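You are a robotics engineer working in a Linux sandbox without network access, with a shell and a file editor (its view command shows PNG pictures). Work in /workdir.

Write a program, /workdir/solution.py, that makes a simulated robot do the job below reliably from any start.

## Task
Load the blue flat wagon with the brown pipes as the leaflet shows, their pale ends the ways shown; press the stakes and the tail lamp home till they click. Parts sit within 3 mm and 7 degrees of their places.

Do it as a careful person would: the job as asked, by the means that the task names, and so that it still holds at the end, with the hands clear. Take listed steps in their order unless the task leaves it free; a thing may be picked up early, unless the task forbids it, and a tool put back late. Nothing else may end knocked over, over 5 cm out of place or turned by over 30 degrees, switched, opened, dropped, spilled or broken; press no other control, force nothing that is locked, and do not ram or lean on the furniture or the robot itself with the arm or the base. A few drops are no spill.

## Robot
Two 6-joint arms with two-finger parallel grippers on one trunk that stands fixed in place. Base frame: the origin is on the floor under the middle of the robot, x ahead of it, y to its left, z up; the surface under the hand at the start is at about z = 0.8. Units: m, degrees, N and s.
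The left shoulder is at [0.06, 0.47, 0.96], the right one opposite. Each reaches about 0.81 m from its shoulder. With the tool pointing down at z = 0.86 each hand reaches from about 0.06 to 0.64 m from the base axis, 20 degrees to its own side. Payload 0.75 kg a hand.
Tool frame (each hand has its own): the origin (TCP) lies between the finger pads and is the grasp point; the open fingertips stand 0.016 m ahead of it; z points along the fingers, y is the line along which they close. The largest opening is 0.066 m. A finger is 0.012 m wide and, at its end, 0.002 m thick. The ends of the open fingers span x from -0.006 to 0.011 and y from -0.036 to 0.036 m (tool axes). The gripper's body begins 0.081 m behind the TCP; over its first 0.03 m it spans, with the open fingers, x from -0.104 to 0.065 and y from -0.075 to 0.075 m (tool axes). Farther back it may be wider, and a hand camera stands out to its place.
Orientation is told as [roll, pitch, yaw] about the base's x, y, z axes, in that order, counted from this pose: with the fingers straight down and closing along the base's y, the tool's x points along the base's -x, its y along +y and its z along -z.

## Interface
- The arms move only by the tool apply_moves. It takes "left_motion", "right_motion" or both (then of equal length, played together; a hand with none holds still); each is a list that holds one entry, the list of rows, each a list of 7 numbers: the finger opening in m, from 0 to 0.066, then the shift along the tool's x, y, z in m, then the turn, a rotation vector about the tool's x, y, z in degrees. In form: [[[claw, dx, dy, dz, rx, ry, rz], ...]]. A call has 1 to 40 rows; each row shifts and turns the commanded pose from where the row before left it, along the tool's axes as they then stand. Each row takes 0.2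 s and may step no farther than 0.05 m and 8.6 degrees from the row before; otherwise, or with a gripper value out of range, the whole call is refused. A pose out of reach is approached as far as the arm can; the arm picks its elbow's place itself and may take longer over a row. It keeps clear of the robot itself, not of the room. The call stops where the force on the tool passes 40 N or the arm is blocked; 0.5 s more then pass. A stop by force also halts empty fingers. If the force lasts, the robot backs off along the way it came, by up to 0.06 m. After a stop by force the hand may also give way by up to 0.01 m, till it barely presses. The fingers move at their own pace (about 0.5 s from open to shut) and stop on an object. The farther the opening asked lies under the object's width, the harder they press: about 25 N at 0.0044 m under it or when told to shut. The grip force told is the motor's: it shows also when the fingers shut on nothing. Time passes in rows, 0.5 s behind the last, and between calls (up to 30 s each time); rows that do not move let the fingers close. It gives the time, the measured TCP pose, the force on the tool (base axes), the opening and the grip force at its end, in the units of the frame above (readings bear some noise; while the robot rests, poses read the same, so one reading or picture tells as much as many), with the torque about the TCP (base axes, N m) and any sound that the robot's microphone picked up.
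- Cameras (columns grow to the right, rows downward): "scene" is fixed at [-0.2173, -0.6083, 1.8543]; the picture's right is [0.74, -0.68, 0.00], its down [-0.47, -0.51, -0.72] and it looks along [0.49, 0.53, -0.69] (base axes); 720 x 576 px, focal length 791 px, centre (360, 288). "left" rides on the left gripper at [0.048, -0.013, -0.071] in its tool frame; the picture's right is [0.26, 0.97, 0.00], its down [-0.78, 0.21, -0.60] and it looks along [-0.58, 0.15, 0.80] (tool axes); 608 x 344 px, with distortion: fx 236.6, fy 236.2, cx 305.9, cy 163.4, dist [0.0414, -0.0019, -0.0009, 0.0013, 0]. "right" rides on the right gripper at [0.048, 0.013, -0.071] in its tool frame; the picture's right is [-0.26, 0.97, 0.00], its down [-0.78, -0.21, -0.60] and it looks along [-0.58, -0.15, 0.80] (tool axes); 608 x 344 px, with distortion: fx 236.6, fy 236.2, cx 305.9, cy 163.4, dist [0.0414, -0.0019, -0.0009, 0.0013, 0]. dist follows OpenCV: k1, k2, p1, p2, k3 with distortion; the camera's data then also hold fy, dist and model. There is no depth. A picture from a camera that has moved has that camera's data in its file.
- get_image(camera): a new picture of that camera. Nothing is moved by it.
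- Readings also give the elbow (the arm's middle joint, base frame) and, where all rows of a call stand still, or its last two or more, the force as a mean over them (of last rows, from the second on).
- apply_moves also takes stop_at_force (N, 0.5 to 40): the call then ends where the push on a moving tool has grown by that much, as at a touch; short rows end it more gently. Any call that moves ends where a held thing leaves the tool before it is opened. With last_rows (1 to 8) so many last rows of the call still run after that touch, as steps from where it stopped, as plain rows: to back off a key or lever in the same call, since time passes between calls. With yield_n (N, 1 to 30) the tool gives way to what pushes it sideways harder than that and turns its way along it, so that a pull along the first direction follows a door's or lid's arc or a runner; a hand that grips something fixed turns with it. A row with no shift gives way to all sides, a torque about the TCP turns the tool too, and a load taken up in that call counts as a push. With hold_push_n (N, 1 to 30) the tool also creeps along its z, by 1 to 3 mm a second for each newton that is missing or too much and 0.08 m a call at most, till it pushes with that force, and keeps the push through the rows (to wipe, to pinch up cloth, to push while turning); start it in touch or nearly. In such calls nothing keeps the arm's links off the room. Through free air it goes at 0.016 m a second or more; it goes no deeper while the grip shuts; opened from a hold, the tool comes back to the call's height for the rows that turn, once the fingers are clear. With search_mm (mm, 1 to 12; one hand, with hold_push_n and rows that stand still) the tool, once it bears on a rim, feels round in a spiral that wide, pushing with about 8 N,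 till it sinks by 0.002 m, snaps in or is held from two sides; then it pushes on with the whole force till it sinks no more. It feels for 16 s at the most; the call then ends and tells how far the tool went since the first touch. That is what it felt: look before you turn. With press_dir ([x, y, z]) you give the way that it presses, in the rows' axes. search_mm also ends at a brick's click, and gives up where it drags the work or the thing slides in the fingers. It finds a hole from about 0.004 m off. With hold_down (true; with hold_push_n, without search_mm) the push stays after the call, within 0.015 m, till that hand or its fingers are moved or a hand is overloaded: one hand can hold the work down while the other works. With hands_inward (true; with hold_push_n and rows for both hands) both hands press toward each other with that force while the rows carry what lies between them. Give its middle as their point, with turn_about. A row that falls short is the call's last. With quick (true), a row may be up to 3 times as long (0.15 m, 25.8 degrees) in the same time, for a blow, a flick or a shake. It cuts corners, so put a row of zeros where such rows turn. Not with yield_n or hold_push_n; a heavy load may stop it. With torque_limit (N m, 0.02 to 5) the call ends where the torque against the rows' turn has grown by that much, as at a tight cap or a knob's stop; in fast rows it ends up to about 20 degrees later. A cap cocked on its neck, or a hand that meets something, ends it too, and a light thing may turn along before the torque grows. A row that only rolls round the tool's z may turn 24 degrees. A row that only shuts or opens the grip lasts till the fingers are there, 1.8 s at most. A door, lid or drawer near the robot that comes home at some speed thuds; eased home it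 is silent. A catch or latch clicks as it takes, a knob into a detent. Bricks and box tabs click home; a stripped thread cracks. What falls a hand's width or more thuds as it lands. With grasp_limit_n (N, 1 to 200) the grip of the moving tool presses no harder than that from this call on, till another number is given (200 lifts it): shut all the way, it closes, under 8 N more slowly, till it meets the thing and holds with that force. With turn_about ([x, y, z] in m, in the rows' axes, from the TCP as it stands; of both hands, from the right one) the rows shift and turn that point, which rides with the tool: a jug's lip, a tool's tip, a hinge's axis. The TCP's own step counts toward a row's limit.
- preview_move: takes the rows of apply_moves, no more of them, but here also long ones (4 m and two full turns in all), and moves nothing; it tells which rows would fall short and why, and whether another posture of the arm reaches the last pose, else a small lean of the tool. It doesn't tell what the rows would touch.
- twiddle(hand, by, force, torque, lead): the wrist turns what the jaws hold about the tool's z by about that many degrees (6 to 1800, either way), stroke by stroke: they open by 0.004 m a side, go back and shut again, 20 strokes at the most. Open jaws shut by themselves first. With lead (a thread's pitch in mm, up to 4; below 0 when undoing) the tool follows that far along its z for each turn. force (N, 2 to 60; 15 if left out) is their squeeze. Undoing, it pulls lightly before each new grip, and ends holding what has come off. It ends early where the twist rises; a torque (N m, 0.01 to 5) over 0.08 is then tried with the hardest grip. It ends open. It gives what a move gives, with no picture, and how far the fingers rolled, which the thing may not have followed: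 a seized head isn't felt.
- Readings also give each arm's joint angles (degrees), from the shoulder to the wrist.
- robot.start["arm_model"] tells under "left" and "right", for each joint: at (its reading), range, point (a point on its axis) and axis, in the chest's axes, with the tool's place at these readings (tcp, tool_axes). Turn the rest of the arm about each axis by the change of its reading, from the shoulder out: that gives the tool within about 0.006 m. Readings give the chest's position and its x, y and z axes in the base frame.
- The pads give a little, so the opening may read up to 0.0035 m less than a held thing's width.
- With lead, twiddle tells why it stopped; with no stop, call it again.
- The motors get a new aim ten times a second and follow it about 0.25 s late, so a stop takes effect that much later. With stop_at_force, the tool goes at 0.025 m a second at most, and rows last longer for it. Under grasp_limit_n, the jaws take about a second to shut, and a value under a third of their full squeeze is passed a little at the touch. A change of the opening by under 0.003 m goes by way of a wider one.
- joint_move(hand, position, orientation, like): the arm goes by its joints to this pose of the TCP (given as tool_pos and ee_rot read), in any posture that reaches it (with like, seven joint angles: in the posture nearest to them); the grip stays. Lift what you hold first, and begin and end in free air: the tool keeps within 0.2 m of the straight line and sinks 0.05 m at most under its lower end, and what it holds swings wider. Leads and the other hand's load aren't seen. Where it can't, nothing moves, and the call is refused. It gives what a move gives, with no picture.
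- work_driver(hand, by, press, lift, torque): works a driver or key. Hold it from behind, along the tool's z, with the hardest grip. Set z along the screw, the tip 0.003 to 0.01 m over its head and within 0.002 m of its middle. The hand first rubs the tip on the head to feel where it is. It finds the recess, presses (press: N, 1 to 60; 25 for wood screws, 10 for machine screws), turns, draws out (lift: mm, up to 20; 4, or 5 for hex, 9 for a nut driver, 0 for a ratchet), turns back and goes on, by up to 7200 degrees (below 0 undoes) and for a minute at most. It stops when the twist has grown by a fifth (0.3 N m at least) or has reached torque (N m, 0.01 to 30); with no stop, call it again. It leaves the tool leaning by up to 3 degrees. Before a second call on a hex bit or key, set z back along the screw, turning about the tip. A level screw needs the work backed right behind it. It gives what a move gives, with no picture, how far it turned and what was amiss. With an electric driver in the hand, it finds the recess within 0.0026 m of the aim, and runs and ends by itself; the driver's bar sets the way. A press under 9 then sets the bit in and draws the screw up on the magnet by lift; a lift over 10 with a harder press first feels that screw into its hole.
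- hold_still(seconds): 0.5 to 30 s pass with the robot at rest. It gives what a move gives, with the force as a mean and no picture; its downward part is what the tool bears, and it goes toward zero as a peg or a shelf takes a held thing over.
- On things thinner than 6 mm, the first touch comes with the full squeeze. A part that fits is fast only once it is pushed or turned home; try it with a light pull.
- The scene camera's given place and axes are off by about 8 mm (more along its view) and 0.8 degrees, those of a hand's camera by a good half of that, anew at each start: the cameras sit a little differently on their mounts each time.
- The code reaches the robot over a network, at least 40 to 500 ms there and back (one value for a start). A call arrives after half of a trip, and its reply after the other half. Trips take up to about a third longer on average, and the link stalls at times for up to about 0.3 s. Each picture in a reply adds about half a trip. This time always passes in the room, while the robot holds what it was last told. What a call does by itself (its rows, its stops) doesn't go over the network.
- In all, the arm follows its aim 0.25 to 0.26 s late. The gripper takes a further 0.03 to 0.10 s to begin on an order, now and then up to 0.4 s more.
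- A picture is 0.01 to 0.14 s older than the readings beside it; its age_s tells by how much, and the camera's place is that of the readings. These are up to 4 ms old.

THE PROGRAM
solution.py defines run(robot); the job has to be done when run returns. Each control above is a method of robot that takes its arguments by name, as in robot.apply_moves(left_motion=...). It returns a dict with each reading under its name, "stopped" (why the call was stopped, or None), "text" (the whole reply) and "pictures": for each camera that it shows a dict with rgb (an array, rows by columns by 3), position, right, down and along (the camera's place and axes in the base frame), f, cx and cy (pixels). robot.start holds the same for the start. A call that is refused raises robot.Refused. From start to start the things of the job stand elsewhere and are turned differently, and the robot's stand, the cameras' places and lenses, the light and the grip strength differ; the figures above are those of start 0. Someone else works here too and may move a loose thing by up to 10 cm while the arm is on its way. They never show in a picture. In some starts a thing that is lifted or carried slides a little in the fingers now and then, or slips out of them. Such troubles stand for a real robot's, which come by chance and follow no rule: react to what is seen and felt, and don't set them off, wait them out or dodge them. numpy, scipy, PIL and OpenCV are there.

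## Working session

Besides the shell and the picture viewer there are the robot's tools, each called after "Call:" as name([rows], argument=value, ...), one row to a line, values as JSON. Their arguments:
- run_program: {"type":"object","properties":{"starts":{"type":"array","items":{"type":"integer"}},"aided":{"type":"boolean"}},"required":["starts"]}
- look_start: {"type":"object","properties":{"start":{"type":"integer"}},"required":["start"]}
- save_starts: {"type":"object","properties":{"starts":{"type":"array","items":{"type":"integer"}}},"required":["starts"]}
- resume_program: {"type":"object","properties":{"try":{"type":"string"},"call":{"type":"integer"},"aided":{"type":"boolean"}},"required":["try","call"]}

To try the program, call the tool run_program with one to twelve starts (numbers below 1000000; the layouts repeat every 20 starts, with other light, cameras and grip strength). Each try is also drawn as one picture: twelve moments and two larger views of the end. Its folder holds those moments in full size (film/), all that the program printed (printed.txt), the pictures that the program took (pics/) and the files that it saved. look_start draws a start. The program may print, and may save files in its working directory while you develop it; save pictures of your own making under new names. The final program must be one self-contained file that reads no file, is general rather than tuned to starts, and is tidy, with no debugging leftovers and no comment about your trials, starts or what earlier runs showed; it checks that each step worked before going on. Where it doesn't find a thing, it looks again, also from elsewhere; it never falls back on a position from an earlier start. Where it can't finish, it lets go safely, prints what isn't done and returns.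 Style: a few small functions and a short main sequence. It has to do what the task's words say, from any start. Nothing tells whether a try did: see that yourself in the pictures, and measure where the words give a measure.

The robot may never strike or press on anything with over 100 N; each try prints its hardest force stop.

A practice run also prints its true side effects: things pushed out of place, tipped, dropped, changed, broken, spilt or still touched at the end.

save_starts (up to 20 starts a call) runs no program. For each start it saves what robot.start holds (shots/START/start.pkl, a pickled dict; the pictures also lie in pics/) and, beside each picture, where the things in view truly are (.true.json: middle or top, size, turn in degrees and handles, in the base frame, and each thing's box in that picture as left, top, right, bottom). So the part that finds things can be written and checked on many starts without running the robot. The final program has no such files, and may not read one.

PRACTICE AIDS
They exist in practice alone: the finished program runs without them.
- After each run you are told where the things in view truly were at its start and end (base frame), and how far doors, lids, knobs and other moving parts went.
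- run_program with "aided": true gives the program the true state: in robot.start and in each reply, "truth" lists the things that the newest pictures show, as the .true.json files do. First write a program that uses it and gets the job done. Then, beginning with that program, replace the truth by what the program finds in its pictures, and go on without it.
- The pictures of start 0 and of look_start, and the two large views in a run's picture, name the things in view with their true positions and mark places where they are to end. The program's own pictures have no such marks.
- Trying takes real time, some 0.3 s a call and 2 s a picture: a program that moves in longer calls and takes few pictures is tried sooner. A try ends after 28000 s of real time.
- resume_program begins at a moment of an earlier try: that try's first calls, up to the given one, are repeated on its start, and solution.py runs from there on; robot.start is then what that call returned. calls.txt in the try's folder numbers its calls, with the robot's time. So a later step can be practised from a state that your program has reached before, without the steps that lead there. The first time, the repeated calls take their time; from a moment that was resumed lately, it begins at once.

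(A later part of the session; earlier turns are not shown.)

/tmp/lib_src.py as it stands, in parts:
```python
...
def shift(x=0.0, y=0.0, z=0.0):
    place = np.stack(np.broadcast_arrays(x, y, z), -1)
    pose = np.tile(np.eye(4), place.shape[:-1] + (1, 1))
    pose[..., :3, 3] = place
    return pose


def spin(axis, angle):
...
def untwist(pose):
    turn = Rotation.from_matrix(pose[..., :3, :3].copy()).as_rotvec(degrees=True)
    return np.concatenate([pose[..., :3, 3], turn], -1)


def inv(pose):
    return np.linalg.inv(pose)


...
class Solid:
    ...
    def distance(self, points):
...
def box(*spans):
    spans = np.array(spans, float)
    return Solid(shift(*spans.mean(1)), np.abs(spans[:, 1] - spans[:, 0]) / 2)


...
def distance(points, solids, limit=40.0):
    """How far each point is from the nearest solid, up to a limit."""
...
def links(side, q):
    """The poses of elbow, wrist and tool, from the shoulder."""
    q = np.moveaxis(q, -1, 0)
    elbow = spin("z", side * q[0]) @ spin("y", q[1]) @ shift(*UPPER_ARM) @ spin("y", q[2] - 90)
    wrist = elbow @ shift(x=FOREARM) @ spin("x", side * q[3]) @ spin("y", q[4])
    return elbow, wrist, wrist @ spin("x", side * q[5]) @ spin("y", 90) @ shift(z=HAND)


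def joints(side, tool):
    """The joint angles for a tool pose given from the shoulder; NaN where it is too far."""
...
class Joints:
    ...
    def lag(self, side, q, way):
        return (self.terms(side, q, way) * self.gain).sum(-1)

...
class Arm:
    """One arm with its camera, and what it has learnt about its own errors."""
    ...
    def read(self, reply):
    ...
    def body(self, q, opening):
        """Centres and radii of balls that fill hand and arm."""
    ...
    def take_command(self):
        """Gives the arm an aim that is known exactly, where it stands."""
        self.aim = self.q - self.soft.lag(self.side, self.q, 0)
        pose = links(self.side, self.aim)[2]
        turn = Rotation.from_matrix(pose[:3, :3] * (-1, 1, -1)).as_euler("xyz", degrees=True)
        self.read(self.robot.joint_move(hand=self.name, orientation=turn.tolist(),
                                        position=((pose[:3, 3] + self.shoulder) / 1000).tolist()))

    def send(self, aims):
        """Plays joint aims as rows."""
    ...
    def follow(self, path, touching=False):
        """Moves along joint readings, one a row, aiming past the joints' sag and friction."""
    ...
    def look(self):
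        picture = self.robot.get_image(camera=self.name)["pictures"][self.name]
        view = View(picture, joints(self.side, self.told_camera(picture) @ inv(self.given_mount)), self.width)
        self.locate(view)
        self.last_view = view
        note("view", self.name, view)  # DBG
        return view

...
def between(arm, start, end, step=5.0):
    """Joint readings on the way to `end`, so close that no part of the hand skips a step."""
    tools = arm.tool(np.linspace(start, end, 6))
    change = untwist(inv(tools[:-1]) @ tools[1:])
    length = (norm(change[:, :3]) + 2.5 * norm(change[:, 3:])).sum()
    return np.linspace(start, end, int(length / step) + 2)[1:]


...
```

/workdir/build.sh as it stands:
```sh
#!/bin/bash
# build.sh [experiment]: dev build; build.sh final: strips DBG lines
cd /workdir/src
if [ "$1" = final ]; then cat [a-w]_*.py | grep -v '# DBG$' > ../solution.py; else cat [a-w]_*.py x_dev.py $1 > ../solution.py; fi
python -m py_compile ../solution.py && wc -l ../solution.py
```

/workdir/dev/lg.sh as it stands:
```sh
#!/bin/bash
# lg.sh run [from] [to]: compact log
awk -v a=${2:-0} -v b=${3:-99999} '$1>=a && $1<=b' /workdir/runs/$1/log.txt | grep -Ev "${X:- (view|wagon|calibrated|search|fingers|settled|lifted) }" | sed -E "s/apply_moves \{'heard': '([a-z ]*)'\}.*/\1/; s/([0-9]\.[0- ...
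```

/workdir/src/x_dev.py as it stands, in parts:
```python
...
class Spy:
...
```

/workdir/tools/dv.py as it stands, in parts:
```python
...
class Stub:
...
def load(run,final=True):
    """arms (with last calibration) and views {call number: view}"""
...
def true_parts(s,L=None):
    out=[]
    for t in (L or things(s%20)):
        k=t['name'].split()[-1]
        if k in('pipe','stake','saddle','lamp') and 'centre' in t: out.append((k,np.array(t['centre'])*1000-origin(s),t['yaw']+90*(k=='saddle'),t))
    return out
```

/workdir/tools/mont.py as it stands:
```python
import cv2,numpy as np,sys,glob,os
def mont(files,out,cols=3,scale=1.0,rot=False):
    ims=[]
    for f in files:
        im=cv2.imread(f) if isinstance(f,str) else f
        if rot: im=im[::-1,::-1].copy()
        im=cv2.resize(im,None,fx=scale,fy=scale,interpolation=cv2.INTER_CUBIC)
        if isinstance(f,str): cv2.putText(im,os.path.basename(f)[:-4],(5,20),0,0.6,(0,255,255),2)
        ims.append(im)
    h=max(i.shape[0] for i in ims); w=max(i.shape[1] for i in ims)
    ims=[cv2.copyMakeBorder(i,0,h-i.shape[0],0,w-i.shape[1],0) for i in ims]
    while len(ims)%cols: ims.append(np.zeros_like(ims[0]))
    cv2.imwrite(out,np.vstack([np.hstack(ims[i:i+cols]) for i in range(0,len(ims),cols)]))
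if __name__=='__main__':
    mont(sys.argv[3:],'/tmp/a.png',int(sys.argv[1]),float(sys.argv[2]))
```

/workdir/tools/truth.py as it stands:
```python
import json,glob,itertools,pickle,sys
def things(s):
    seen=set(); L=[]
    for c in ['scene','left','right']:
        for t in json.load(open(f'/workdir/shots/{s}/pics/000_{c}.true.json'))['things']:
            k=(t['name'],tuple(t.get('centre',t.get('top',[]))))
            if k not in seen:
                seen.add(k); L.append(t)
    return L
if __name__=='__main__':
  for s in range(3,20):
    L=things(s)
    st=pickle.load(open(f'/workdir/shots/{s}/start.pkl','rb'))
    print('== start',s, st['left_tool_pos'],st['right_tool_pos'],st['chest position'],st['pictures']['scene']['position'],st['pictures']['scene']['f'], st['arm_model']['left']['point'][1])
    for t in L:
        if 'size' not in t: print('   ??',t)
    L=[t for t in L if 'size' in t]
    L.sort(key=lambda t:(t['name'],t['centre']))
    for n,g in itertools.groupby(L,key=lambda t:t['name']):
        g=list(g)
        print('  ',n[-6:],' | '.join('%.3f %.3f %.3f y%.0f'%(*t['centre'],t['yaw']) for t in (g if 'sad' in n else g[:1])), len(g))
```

```bash
cd /workdir && cat > src/y_creep.py <<'E'

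def run(robot):
    robot = Spy(robot)
    arm = Arm(robot, "left"); arm.take_command()
    base = shift(430, -330, 60) @ spin("y", 170)
    def tool(q): return links(arm.side, q)[2][:3, 3]
    def go(*offs, comp=True):
        path = joints(arm.side, np.array([shift(*o) @ base for o in offs]))
        if comp: arm.follow(path)
        else: arm.send(path - arm.soft.lag(arm.side, path, 0))
        return tool(path[-1])
    arm.follow(between(arm, arm.q, joints(arm.side, base), 25))
    def show(tag, goal): print(tag, round(robot.t, 1), np.round(tool(arm.q) - goal, 1), end=' | ')
    for mode in ('hold', 'sleep', 'rows', 'hold0', 'rows0'):
        go(*[(0, 0, -z) for z in (5, 10, 15, 20)])
        g = go(*[(0, 0, -z) for z in (16, 12, 8, 4, 2, 0)], comp=not mode.endswith('0')); show(mode, g)
        for s in (0.5, 1, 2, 4, 8):
            if mode.startswith('hold'): arm.read(robot.hold_still(seconds=s))
            if mode == 'sleep': time.sleep(s); arm.q = arm.look().q
            if mode.startswith('rows'): arm.send(np.array([arm.aim] * int(s * 5)))
            show('', g)
        print()
E
./build.sh y_creep.py
```

```text
1542 ../solution.py
```

Call:
run_program(starts=[3], aided=true)

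```text
start 3: the program ran to its end; ended at 108 s after 37 calls; force stops 0; side effects: none; picture: runs/015_start3/film.png
truly, at the start (base frame, m): brown pipe middle [0.28, -0.13, 0.83], turned -90.0 degrees; brown pipe middle [0.327, -0.13, 0.83], turned -90.0 degrees; wooden saddle middle [0.346, 0.174, 0.82], turned 163.0 degrees; wooden saddle middle [0.314, 0.08, 0.82], turned -90.0 degrees; brown pipe middle [0.374, -0.13, 0.83], turned -90.0 degrees; brown pipe middle [0.421, -0.13, 0.83], turned -90.0 degrees; wooden saddle middle [0.314, 0.032, 0.82], turned -90.0 degrees; wooden saddle middle [0.314, -0.016, 0.82], turned -90.0 degrees; brown pipe middle [0.468, -0.13, 0.83], turned -90.0 degrees; brown pipe middle [0.515, -0.13, 0.83], turned -90.0 degrees; yellow stake middle [0.3, 0.325, 0.854], turned -90.0 degrees; yellow stake middle [0.3, 0.279, 0.854], turned -90.0 degrees; yellow stake middle [0.3, 0.233, 0.854], turned -90.0 degrees; yellow stake middle [0.3, 0.187, 0.854], turned -90.0 degrees; red tail lamp middle [0.314, 0.362, 0.826], turned -169.0 degrees; blue flat wagon first wheelset middle [0.442, 0.161, 0.837], turned to -0.0 degrees (shut 0.0, open 360.0)
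truly, at the end (base frame, m): brown pipe middle [0.28, -0.13, 0.83], turned -90.0 degrees; brown pipe middle [0.327, -0.13, 0.83], turned -90.0 degrees; wooden saddle middle [0.346, 0.174, 0.82], turned 163.0 degrees; wooden saddle middle [0.314, 0.08, 0.82], turned -90.0 degrees; brown pipe middle [0.374, -0.13, 0.83], turned -90.0 degrees; brown pipe middle [0.421, -0.13, 0.83], turned -90.0 degrees; wooden saddle middle [0.314, 0.032, 0.82], turned -90.0 degrees; wooden saddle middle [0.314, -0.016, 0.82], turned -90.0 degrees; brown pipe middle [0.468, -0.13, 0.83], turned -90.0 degrees; brown pipe middle [0.515, -0.13, 0.83], turned -90.0 degrees; yellow stake middle [0.3, 0.325, 0.854], turned -90.0 degrees; yellow stake middle [0.3, 0.279, 0.854], turned -90.0 degrees; yellow stake middle [0.3, 0.233, 0.854], turned -90.0 degrees; yellow stake middle [0.3, 0.187, 0.854], turned -90.0 degrees; red tail lamp middle [0.314, 0.362, 0.826], turned -169.0 degrees; blue flat wagon middle [0.442, 0.096, 0.855], turned -90.0 degrees
truly, parts that move: blue flat wagon first wheelset turns from 0 (shut) to 360 (open) degrees: -0 at the start, -0 to -0 on the way, -0 at the end
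hold 6.1 [0.2 0.9 0.4] |  7.3 [0.2 0.8 0.4] |  8.8 [0.4 0.8 0.5] |  11.4 [0.5 0.7 0.5] |  15.9 [0.7 0.6 0.5] |  24.5 [1.2 0.5 0.3] | 
sleep 27.6 [ 0.5  0.8 -0.9] |  27.6 [ 0.7  0.5 -0.3] |  27.6 [ 0.8  0.5 -0.2] |  27.6 [ 1.   0.5 -0.3] |  27.6 [ 1.1  0.8 -0.4] |  27.6 [ 1.6  1.1 -0.7] | 
rows 46.7 [ 0.2 -0.2  0.2] |  47.7 [ 0.2 -0.3  0.4] |  49.2 [ 0.2 -0.5  0.5] |  51.8 [ 0.3 -0.7  0.3] |  56.4 [ 0.3 -1.1  0.3] |  65.0 [ 0.3 -1.6  0.1] | 
hold0 68.1 [-0.   1.3  1.4] |  69.2 [-0.   1.2  1.6] |  70.7 [0.1 1.2 1.8] |  73.3 [0.3 0.7 1.9] |  77.8 [0.4 0.6 2.2] |  86.4 [0.4 0.5 2.3] | 
rows0 89.5 [-0.5  0.4  1.9] |  90.5 [-0.5  0.4  2.1] |  92.0 [-0.4  0.3  2.2] |  94.6 [-0.4  0.2  2.4] |  99.2 [-0.4  0.1  2.4] |  107.8 [-0.4  0.   2.5] |
```

```bash
cd /workdir && export X=" (view|wagon|calibrated|search|fingers|settled|lifted|found|local|inhand|lower) "; dev/lg.sh 013_start26 240 256; dev/lg.sh 013_start29 235 283;  dev/lg.sh 013_start23 425 446; grep fingers runs/013_start24/log.txt; X=" (view|wagon|calibrated|search|fingers|settled|lifted|found|local|inhand) " dev/lg.sh 013_start32 450 700 | awk '!($2=="lower" && ++c>4){print} $2!="lower"{c=0}' | cut -c1-110| head -40; python - <<'E'
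import sys; sys.path.insert(0,'/workdir/tools')
from dv import *
A,V,N=load('013_start23'); n=0
for r in N:
    if r[0]=='view': n=r[2]['n']
    if r[0]=='follow' and 425<n<440: print(n,r[2].round(1),(r[4]-r[2]).round(1))
print([ (k,v['range']) for k,v in enumerate(Stub(3).start['arm_model']['left']['joints'])] if 'joints' in Stub(3).start['arm_model']['left'] else Stub(3).start['arm_model']['left'].keys())
A,V,N=load('013_start32')
last=None
for n,v in V.items():
    t=[t for t in v.truth if 'signal lever' in t['name']]
    if t and str(t[0].get('at',t[0]))!=last: last=str(t[0].get('at',t[0])); print(n,last[:200])
E
```

```text
240 inspect pipe [.53 -1.13 .18] [.06 0 -.45] .63 .86
240 plan saddle left 4.01 True [-2.11 0 4.53] [-128.19 -14.55 7.63] [0 -42 84.1] [-0 1 -0]
243 before saddle [-.37 -.19 -.17] .64 .99
251 gripped 0 [-3.1 -8.72 6.99] [-2.7 -2 15]
236 inspect pipe [.5 -1.24 .25] [-.1 0 -.02] .66 .85
236 plan saddle left 3.3 True [-1.68 0 6.28] [-156.14 48.63 6.06] [0 -42 84.1] [-0 1 -0]
239 before saddle [-.13 -.96 -.22] .52 .93
243 gripped 13.1 [.94 .52 -.07] [-2.2 1.5 -.2]
257 inspect saddle [.23 -.34 -.27] [-0 .12 -.55] .41 .77
257 plan saddle left 3.02 True [-.57 0 6.48] [-127.81 -111.33 6.1] [0 42 84.1] [-0 1 -0]
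260 before saddle [-.49 .53 -.37] .72 .93
265 gripped 0 [-.44 .26 -.26] [-2.5 4.8 .3]
277 plan saddle left 3.37 True [-1.13 0 6.4] [-128.05 -14.66 5.47] [0 42 84.1] [-0 1 -0]
281 before saddle [.69 .25 .02] .01 .93
281 SETBACK the saddle is not where it was
429 inspect pipe [1.45 .82 .91] [.13 0 .24] .64 .72
429 plan lamp left 8.16 True [3.66 0 -.75] [-128.25 266.94 11.83] [0 -99 64.4] [0 1 0]
433 before lamp [.43 .08 -.28] .58 .84
441 gripped 0 [-29.01 -9.3 18.01] [-.7 -1.2 1.4]
6 8 fingers left [-1.81 -0.88 -21.43 -0.20 0.05 0.10] 0.38
452 before pipe [-1.11 -.53 -.47] .66 .83
459 gripped 21 [-.25 .38 .73] [-6.1 -1.6 2.8]
460 route 3 .36
464 lower [14] [1.99 -.54 14.64] [6.3 7.3 -.2]
466 lower [11 -1] [-0 2.67 1.65] [1.5 2.4 4]
467 lower [14] [.45 -.23 13.01] [1.6 .4 -3.5]
469 lower [11 -1] [1.64 1.42 .51] [1.1 3.1 3.9]
506 route 3 .17
509 lower [10 -.5] [-.6 -2.18 3.31] [-1.7 -1.2 5.3]
512 SETBACK the pipe does not go in
521 plan pipe right 5.76 True [2.57 0 -3.06] [71.45 -227.99 15.35] [19 0 120.8] [0 1 0]
524 before pipe [-.16 .25 -.28] .63 .85
532 gripped 21.1 [1.03 -2.05 4.97] [3.4 1.4 -.1]
533 route 5 .22
537 lower [14] [2.35 -.21 15.97] [5.4 6.2 -.2]
539 lower [11 -1] [.26 2.93 .45] [-.2 .6 5.7]
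540 lower [14] [1.31 .33 15.51] [.8 2 -2.5]
542 lower [11 -1] [2.17 2.11 .63] [1.1 .7 6.2]
552 inspect pipe [.59 .4 1.77] [-.53 .01 .7] .45 .83
552 plan pipe right 3.78 True [0 0 0] [24.83 -225.44 16.6] [-19 0 120.8] [0 1 0]
552 route 2 .22
555 before pipe [-1.07 2.31 .12] .47 .82
563 gripped 21.1 [-.61 -.81 -.86] [-6.4 -3.1 .3]
568 lower [14] [1.04 1.65 9.8] [6 7.9 -.6]
570 lower [11 -1] [-.97 6.17 2.16] [-1.3 -.7 8.2]
571 lower [14] [3.62 4 24.34] [5.2 9 -.5]
573 lower [11 -1] [.64 4.84 1.83] [-2.5 .5 8.4]
615 SETBACK the pipe does not go in
624 plan pipe right 4.36 True [1.37 0 -3.76] [1.17 -223.27 13.89] [-19 0 120.8] [0 1 0]
627 before pipe [.04 1.36 -.19] .72 .77
635 gripped 20.4 [-1.63 -3.4 -7.78] [-1.8 -1.8 1.3]
639 lower [14] [-.28 -2.09 12.37] [2.7 3.8 -1.7]
641 lower [11 -1] [3 -4.52 3.52] [5 8.1 1.8]
642 lower [14] [2.48 -1.58 4.17] [-3.9 -8 -1.4]
644 lower [11 -1] [2.33 -4.15 3.52] [4.7 8.1 1.3]
667 SETBACK the place is out of reach
428 [ 18.4 -25.8 109.3  -0.   96.4  18.4] [ 0.4 -0.7  0.2  0.2  0.1  0.5]
428 [ 75.   -5.9 149.6 -53.9  64.1 -39.1] [ 0.2  0.8 -0.6  0.5 -0.2 -0.8]
433 [ 62.9   3.5 151.8 -69.4  53.7 -30. ] [ 1.   0.1 -0.4  1.5  0.5 -0.9]
433 [ 56.5   9.1 151.6 -79.3  50.1 -23.8] [ 7.3 -5.3 -0.2 11.1  4.  -6.9]
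433 [ 56.2   9.4 151.6 -79.8  49.9 -23.5] [ 7.8 -6.2  0.4 12.5  4.  -8.3]
433 [ 56.2   9.4 151.6 -79.8  49.9 -23.5] [ 8.  -5.9  0.3 12.2  4.1 -7.3]
433 [ 56.2   9.4 151.6 -79.8  49.9 -23.5] [ 8.2 -6.1  0.4 12.5  4.  -7.4]
433 [ 56.2   9.4 151.6 -79.8  49.9 -23.5] [ 8.  -6.1  0.5 12.5  3.8 -7.7]
433 [ 64.    3.4 152.  -67.4  53.5 -31.1] [ 8.1 -5.2  0.1 10.8  5.8 -5.9]
433 [ 78.9  -6.4 149.9 -48.9  66.4 -40.7] [ 7.8 -3.5 -3.4  7.3  8.5 -2.5]
433 [ 51.1  -0.4 112.3 -15.7  81.2 -55.4] [ 4.2 -1.2 -1.2  0.9  5.4  3.5]
dict_keys(['at', 'range', 'point', 'axis', 'slides', 'tcp', 'tool_axes'])
58 {'name': 'signal lever', 'centre': [0.615, -0.096, 0.851], 'handles': [[0.615, -0.096, 0.861]], 'moves': 'turns', 'axis': [-1.0, 0.0, 0.0], 'pivot': [0.615, -0.096, 0.811], 'now': -0.0, 'shut_open': [
555 {'name': 'signal lever', 'centre': [0.615, -0.084, 0.849], 'handles': [[0.615, -0.081, 0.859]], 'moves': 'turns', 'axis': [-1.0, 0.0, 0.0], 'pivot': [0.615, -0.096, 0.811], 'now': 17.7, 'shut_open': [
```

```bash
cd /workdir && python - <<'E'
import sys; sys.path.insert(0,'/workdir/tools')
from dv import *
print(Stub(3).start['arm_model']['left']['range'])
A,V,N=load('013_start32')
print([(n,t['now']) for n,v in V.items() for t in v.truth if 'signal lever' in t['name'] and n>400])
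n=0; a=A['right']; lever=[box((118,128),(-197,-187),(0,52))]
for r in N:
    if r[0]=='view': n=r[2]['n']
    if r[0]=='follow' and r[1]=='right' and (448<n<462 or 500<n<556):
        c,rr=a.body(r[4],30); g=distance(c,lever,80.)-rr
        if g.min()<30: print(n,'gap %.0f ball %d'%(g.min(),g.argmin()),a.tool(r[4])[:3,3].round(),a.tool(r[4])[:3,2].round(2),r[6])
A,V,N=load('013_start29')
for n in (257,260,270,281):
    n=max(m for m in V if m<=n); print(n,[(c.round().tolist(),y) for k,c,y,t in true_parts(29,V[n].truth) if k=='saddle'])
A,V,N=load('013_start26'); a=A['left']
for n in (243,256):
    n=max(m for m in V if m<=n); print(n,[(c.round().tolist(),y) for k,c,y,t in true_parts(26,V[n].truth) if k=='saddle'])
n=0
for r in N:
    if r[0]=='view': n=r[2]['n']
    if r[0]=='follow' and 242<n<250: print(n,r[2].round(1),(r[4]-r[2]).round(1),a.tool(r[4])[:3,3].round(),r[6])
A,V,N=load('013_start24'); vs=list(V.values())
g=lambda im: np.uint8(255*(im[:,:,::-1]/255.)**0.6)
mont([g(vs[0].rgb),g(vs[1].rgb),g(np.mean([v.rgb for v in vs],0)),vs[1].rgb[:,:,::-1]],'/tmp/a.png',2)
E
```

```text
[[-175.0, 175.0], [-104.0, 70.0], [0.0, 0.0], [2.0, 178.0], [-175.0, 175.0], [-105.0, 126.0], [-175.0, 175.0]]
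[(555, 17.7), (622, 17.7)]
256 [([-124.0, 57.0, 6.0], 85.0), ([0.0, -44.0, 85.0], 180.0), ([-128.0, -64.0, 6.0], 0.0), ([-128.0, -112.0, 6.0], 0.0)]
260 [([-124.0, 57.0, 6.0], 85.0), ([0.0, -44.0, 85.0], 180.0), ([-128.0, -64.0, 6.0], 0.0), ([-128.0, -112.0, 6.0], 0.0)]
270 [([-124.0, 57.0, 6.0], 85.0), ([0.0, -44.0, 85.0], 180.0), ([-128.0, -64.0, 6.0], 0.0), ([-92.0, -138.0, 6.0], -1.0)]
281 [([-124.0, 57.0, 6.0], 85.0), ([0.0, -44.0, 85.0], 180.0), ([-128.0, -64.0, 6.0], 0.0), ([-92.0, -138.0, 6.0], -1.0)]
243 [([-126.0, 19.0, 6.0], 171.0), ([-128.0, -16.0, 6.0], 0.0), ([82.0, -68.0, 7.0], 157.0), ([-143.0, -78.0, 6.0], -10.0)]
243 [([-126.0, 19.0, 6.0], 171.0), ([-128.0, -16.0, 6.0], 0.0), ([82.0, -68.0, 7.0], 157.0), ([-143.0, -78.0, 6.0], -10.0)]
243 [ 63.2  26.4  95.2 -30.3  50.3  81.1] [ 0.1  0.4 -0.7 -0.2  0.1  0.3] [-143.  -18.   50.] [-3.   4.2  0.4]
243 [ 61.8  30.2  94.8 -31.6  46.7  81.9] [ 0.5 -0.2 -1.1 -0.5  0.6  0.8] [-130.  -21.   30.] [-6.3  5.7 10.5]
243 [ 61.7  30.4  94.7 -31.7  46.6  81.9] [ 0.5 -0.6 -0.6 -0.6  0.   0.4] [-130.  -21.   30.] [-2.5  0.9 16.4]
243 [ 61.7  30.4  94.7 -31.7  46.6  81.9] [ 0.4 -0.7 -0.5 -0.6 -0.1  0.3] [-130.  -21.   30.] [-2. -2. 15.]
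243 [ 61.7  30.4  94.7 -31.7  46.6  81.9] [ 0.4 -0.7 -0.5 -0.6 -0.   0. ] [-130.  -21.   30.] [-2.3  0.9 14.7]
243 [ 61.7  30.4  94.7 -31.7  46.6  81.9] [ 0.4 -0.7 -0.4 -0.6 -0.2  0.2] [-130.  -21.   30.] [-1.3 -0.6 15.8]
243 [ 62.6  29.9  94.4 -32.2  46.2  82.3] [ 0.  -0.  -0.   0.   0.1  0.1] [-134.  -23.   28.] [-1.2  2.1  2.7]
243 [ 64.1  25.8  94.9 -30.6  49.8  81.9] [ 0.1  0.1  0.7  0.  -0.1  0.6] [-151.  -20.   53.] [ 2.7 -5.2 -1.7]
243 [ 50.3  23.7  79.   12.4  62.3 110.5] [-0.3 -0.3  0.3  0.3 -0.1 -0.5] [-127.  -46.  144.] [-0.8  0.3 -2.4]
```

View /tmp/a.png

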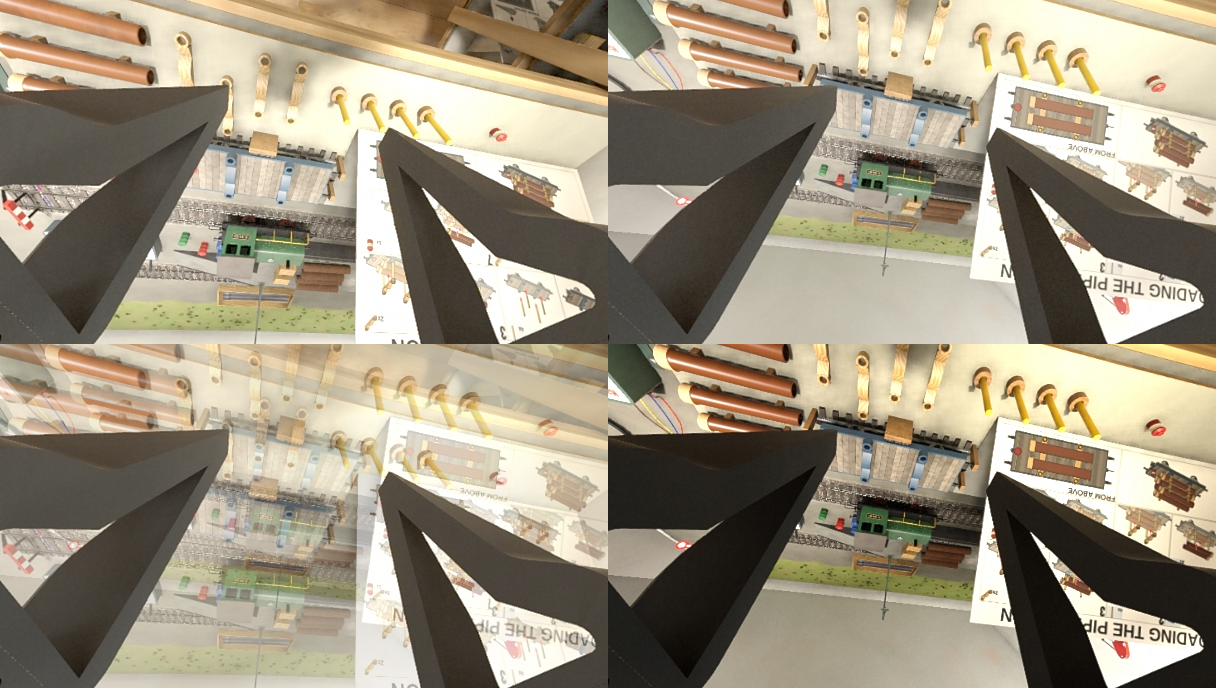

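```bash
cd /workdir && grep -h " fingers " runs/01[34]*/log.txt | grep -v SETBACK | awk '{printf "%s%s,%s,%s %s; ", substr($4,1,1),$5,$6,$7,$NF}'; echo; python - <<'E'
import cv2,glob,numpy as np,sys
sys.path.insert(0,'tools'); from mont import mont
ims=[]
for f in sorted(glob.glob('runs/013_start32/film/*')):
    im=cv2.resize(cv2.imread(f)[230:430,480:720],None,fx=1.5,fy=1.5); cv2.putText(im,f.split('/')[-1],(5,20),0,0.6,(0,255,255),2); ims.append(im)
mont(ims,'/tmp/a.png',4)
E
cat > src/y_prev.py <<'E'

def run(robot):
    arm = Arm(robot, "left"); arm.take_command()
    def prev(*qs):
        poses = links(arm.side, np.vstack([arm.aim, *qs]))[2]
        rows = [[0.066, *(r[:3] / 1000), *r[3:]] for r in untwist(inv(poses[:-1]) @ poses[1:])]
        r = robot.preview_move(left_motion=[np.array(rows).tolist()]); return r
    r = prev([75, -5.9, 149.6, -53.9, 64.1, -39.1], [62.9, 3.5, 151.8, -69.4, 53.7, -30], [56.2, 9.4, 151.6, -79.8, 49.9, -23.5])
    print({k: v for k, v in r.items() if not k.startswith(('left_', 'right_', 'chest', 'truth', 'pict'))})
    for q in ([56.2, 9.4, 151.6, -79.8, 49.9, -23.5], [56.2, 9.4, 151.6, 0, 49.9, -23.5], [56.2, 9.4, 151.6, -79.8, 70, -23.5], [56.2, 9.4, 140, -79.8, 49.9, -23.5]):
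        print(prev(q)['text'][:400])
E
./build.sh y_prev.py
```

```text
l[2.13,-1.60,1.17 0.76; r[-2.09,2.95,-2.85 0.76; l[3.45,-4.04,-4.02 0.76; r[-0.36,-0.78,-10.22 0.76; l[0.86,-0.80,-0.88 0.76; r[2.07,0.37,7.01 0.72; r[2.03,0.27,7.07 0.76; l[-2.00,-4.62,-2.99 0.75; r[1.83,-4.30,1.50 0.74; l[-1.81,-0.88,-21.43 0.38; l[-2.52,-1.87,4.02 0.75; r[-6.14,-2.48,10.98 0.76; l[-0.09,-1.51,1.84 0.76; r[2.65,0.48,-0.94 0.76; l[4.93,3.52,-5.64 0.76; r[-1.28,-3.58,0.23 0.75; l[-0.96,0.81,4.37 0.76; r[-11.28,-4.24,-0.56 0.76; l[-3.35,2.20,-2.92 0.76; r[-6.70,-1.80,5.97 0.76; r[-6.72,-1.82,6.05 0.76; l[2.13,-1.60,1.15 0.75; r[-2.09,2.95,-2.87 0.76; l[3.45,-4.04,-4.02 0.76; r[-0.36,-0.77,-10.22 0.76; l[-2.54,-1.87,4.09 0.75; r[-6.11,-2.46,10.84 0.76; l[-2.22,-1.12,-3.43 0.75; r[-3.54,3.39,-1.53 0.76; 
1531 ../solution.py
```

View /tmp/a.png

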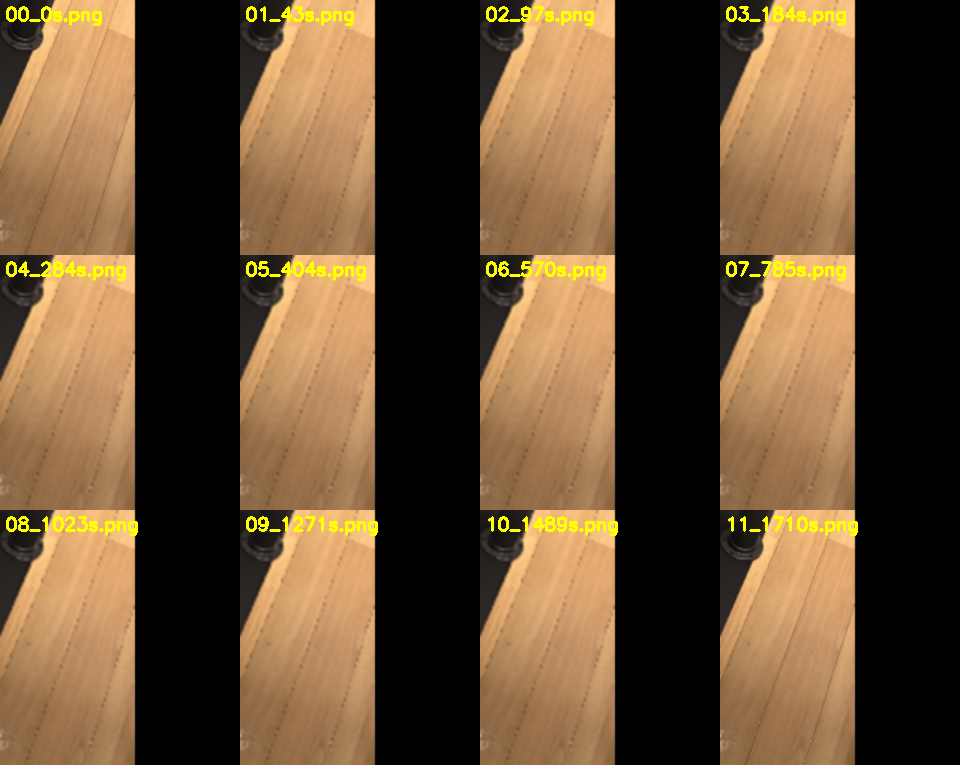

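Call:
run_program(starts=[3], aided=true)

```text
start 3: the program ran to its end; ended at 1 s after 6 calls; force stops 0; side effects: none; picture: runs/016_start3/film.png
truly, at the start (base frame, m): brown pipe middle [0.28, -0.13, 0.83], turned -90.0 degrees; brown pipe middle [0.327, -0.13, 0.83], turned -90.0 degrees; wooden saddle middle [0.346, 0.174, 0.82], turned 163.0 degrees; wooden saddle middle [0.314, 0.08, 0.82], turned -90.0 degrees; brown pipe middle [0.374, -0.13, 0.83], turned -90.0 degrees; brown pipe middle [0.421, -0.13, 0.83], turned -90.0 degrees; wooden saddle middle [0.314, 0.032, 0.82], turned -90.0 degrees; wooden saddle middle [0.314, -0.016, 0.82], turned -90.0 degrees; brown pipe middle [0.468, -0.13, 0.83], turned -90.0 degrees; brown pipe middle [0.515, -0.13, 0.83], turned -90.0 degrees; yellow stake middle [0.3, 0.325, 0.854], turned -90.0 degrees; yellow stake middle [0.3, 0.279, 0.854], turned -90.0 degrees; yellow stake middle [0.3, 0.233, 0.854], turned -90.0 degrees; yellow stake middle [0.3, 0.187, 0.854], turned -90.0 degrees; red tail lamp middle [0.314, 0.362, 0.826], turned -169.0 degrees; blue flat wagon first wheelset middle [0.442, 0.161, 0.837], turned to -0.0 degrees (shut 0.0, open 360.0)
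truly, at the end (base frame, m): brown pipe middle [0.28, -0.13, 0.83], turned -90.0 degrees; brown pipe middle [0.327, -0.13, 0.83], turned -90.0 degrees; wooden saddle middle [0.346, 0.174, 0.82], turned 163.0 degrees; wooden saddle middle [0.314, 0.08, 0.82], turned -90.0 degrees; brown pipe middle [0.374, -0.13, 0.83], turned -90.0 degrees; brown pipe middle [0.421, -0.13, 0.83], turned -90.0 degrees; wooden saddle middle [0.314, 0.032, 0.82], turned -90.0 degrees; wooden saddle middle [0.314, -0.016, 0.82], turned -90.0 degrees; brown pipe middle [0.468, -0.13, 0.83], turned -90.0 degrees; brown pipe middle [0.515, -0.13, 0.83], turned -90.0 degrees; yellow stake middle [0.3, 0.325, 0.854], turned -90.0 degrees; yellow stake middle [0.3, 0.279, 0.854], turned -90.0 degrees; yellow stake middle [0.3, 0.233, 0.854], turned -90.0 degrees; yellow stake middle [0.3, 0.187, 0.854], turned -90.0 degrees; red tail lamp middle [0.314, 0.362, 0.826], turned -169.0 degrees; blue flat wagon first wheelset middle [0.442, 0.161, 0.837], turned to -0.0 degrees (shut 0.0, open 360.0)
truly, parts that move: blue flat wagon first wheelset turns from 0 (shut) to 360 (open) degrees: -0 at the start, -0 to -0 on the way, -0 at the end
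{'stopped': None, 'text': "left hand would fall short: row 3 (row 3: the arm would meet the robot's body; short by 0.032 m and 0.0 degrees; no clear posture reaches the last pose from here; it does with the tool turned by [-11.0, 6.0, -8.0] degrees about the base axes)", 'left hand would fall short': "row 3 (row 3: the arm would meet the robot's body; short by 0.032 m and 0.0 degrees; no clear posture reaches the last pose from here; it does with the tool turned by [-11.0, 6.0, -8.0] degrees about the base axes)"}
left hand would fall short: row 1 (row 1: the arm would meet the robot's body; short by 0.016 m and 9.0 degrees; no clear posture reaches the last pose from here; it does with the tool turned by [-11.0, 6.0, -8.0] degrees about the base axes)
left hand would fall short: row 1 (row 1: the arm would meet the robot's body; short by 0.082 m and 17.0 degrees; no clear posture reaches the last pose from here)
every row is in reach
every row is in reach
```

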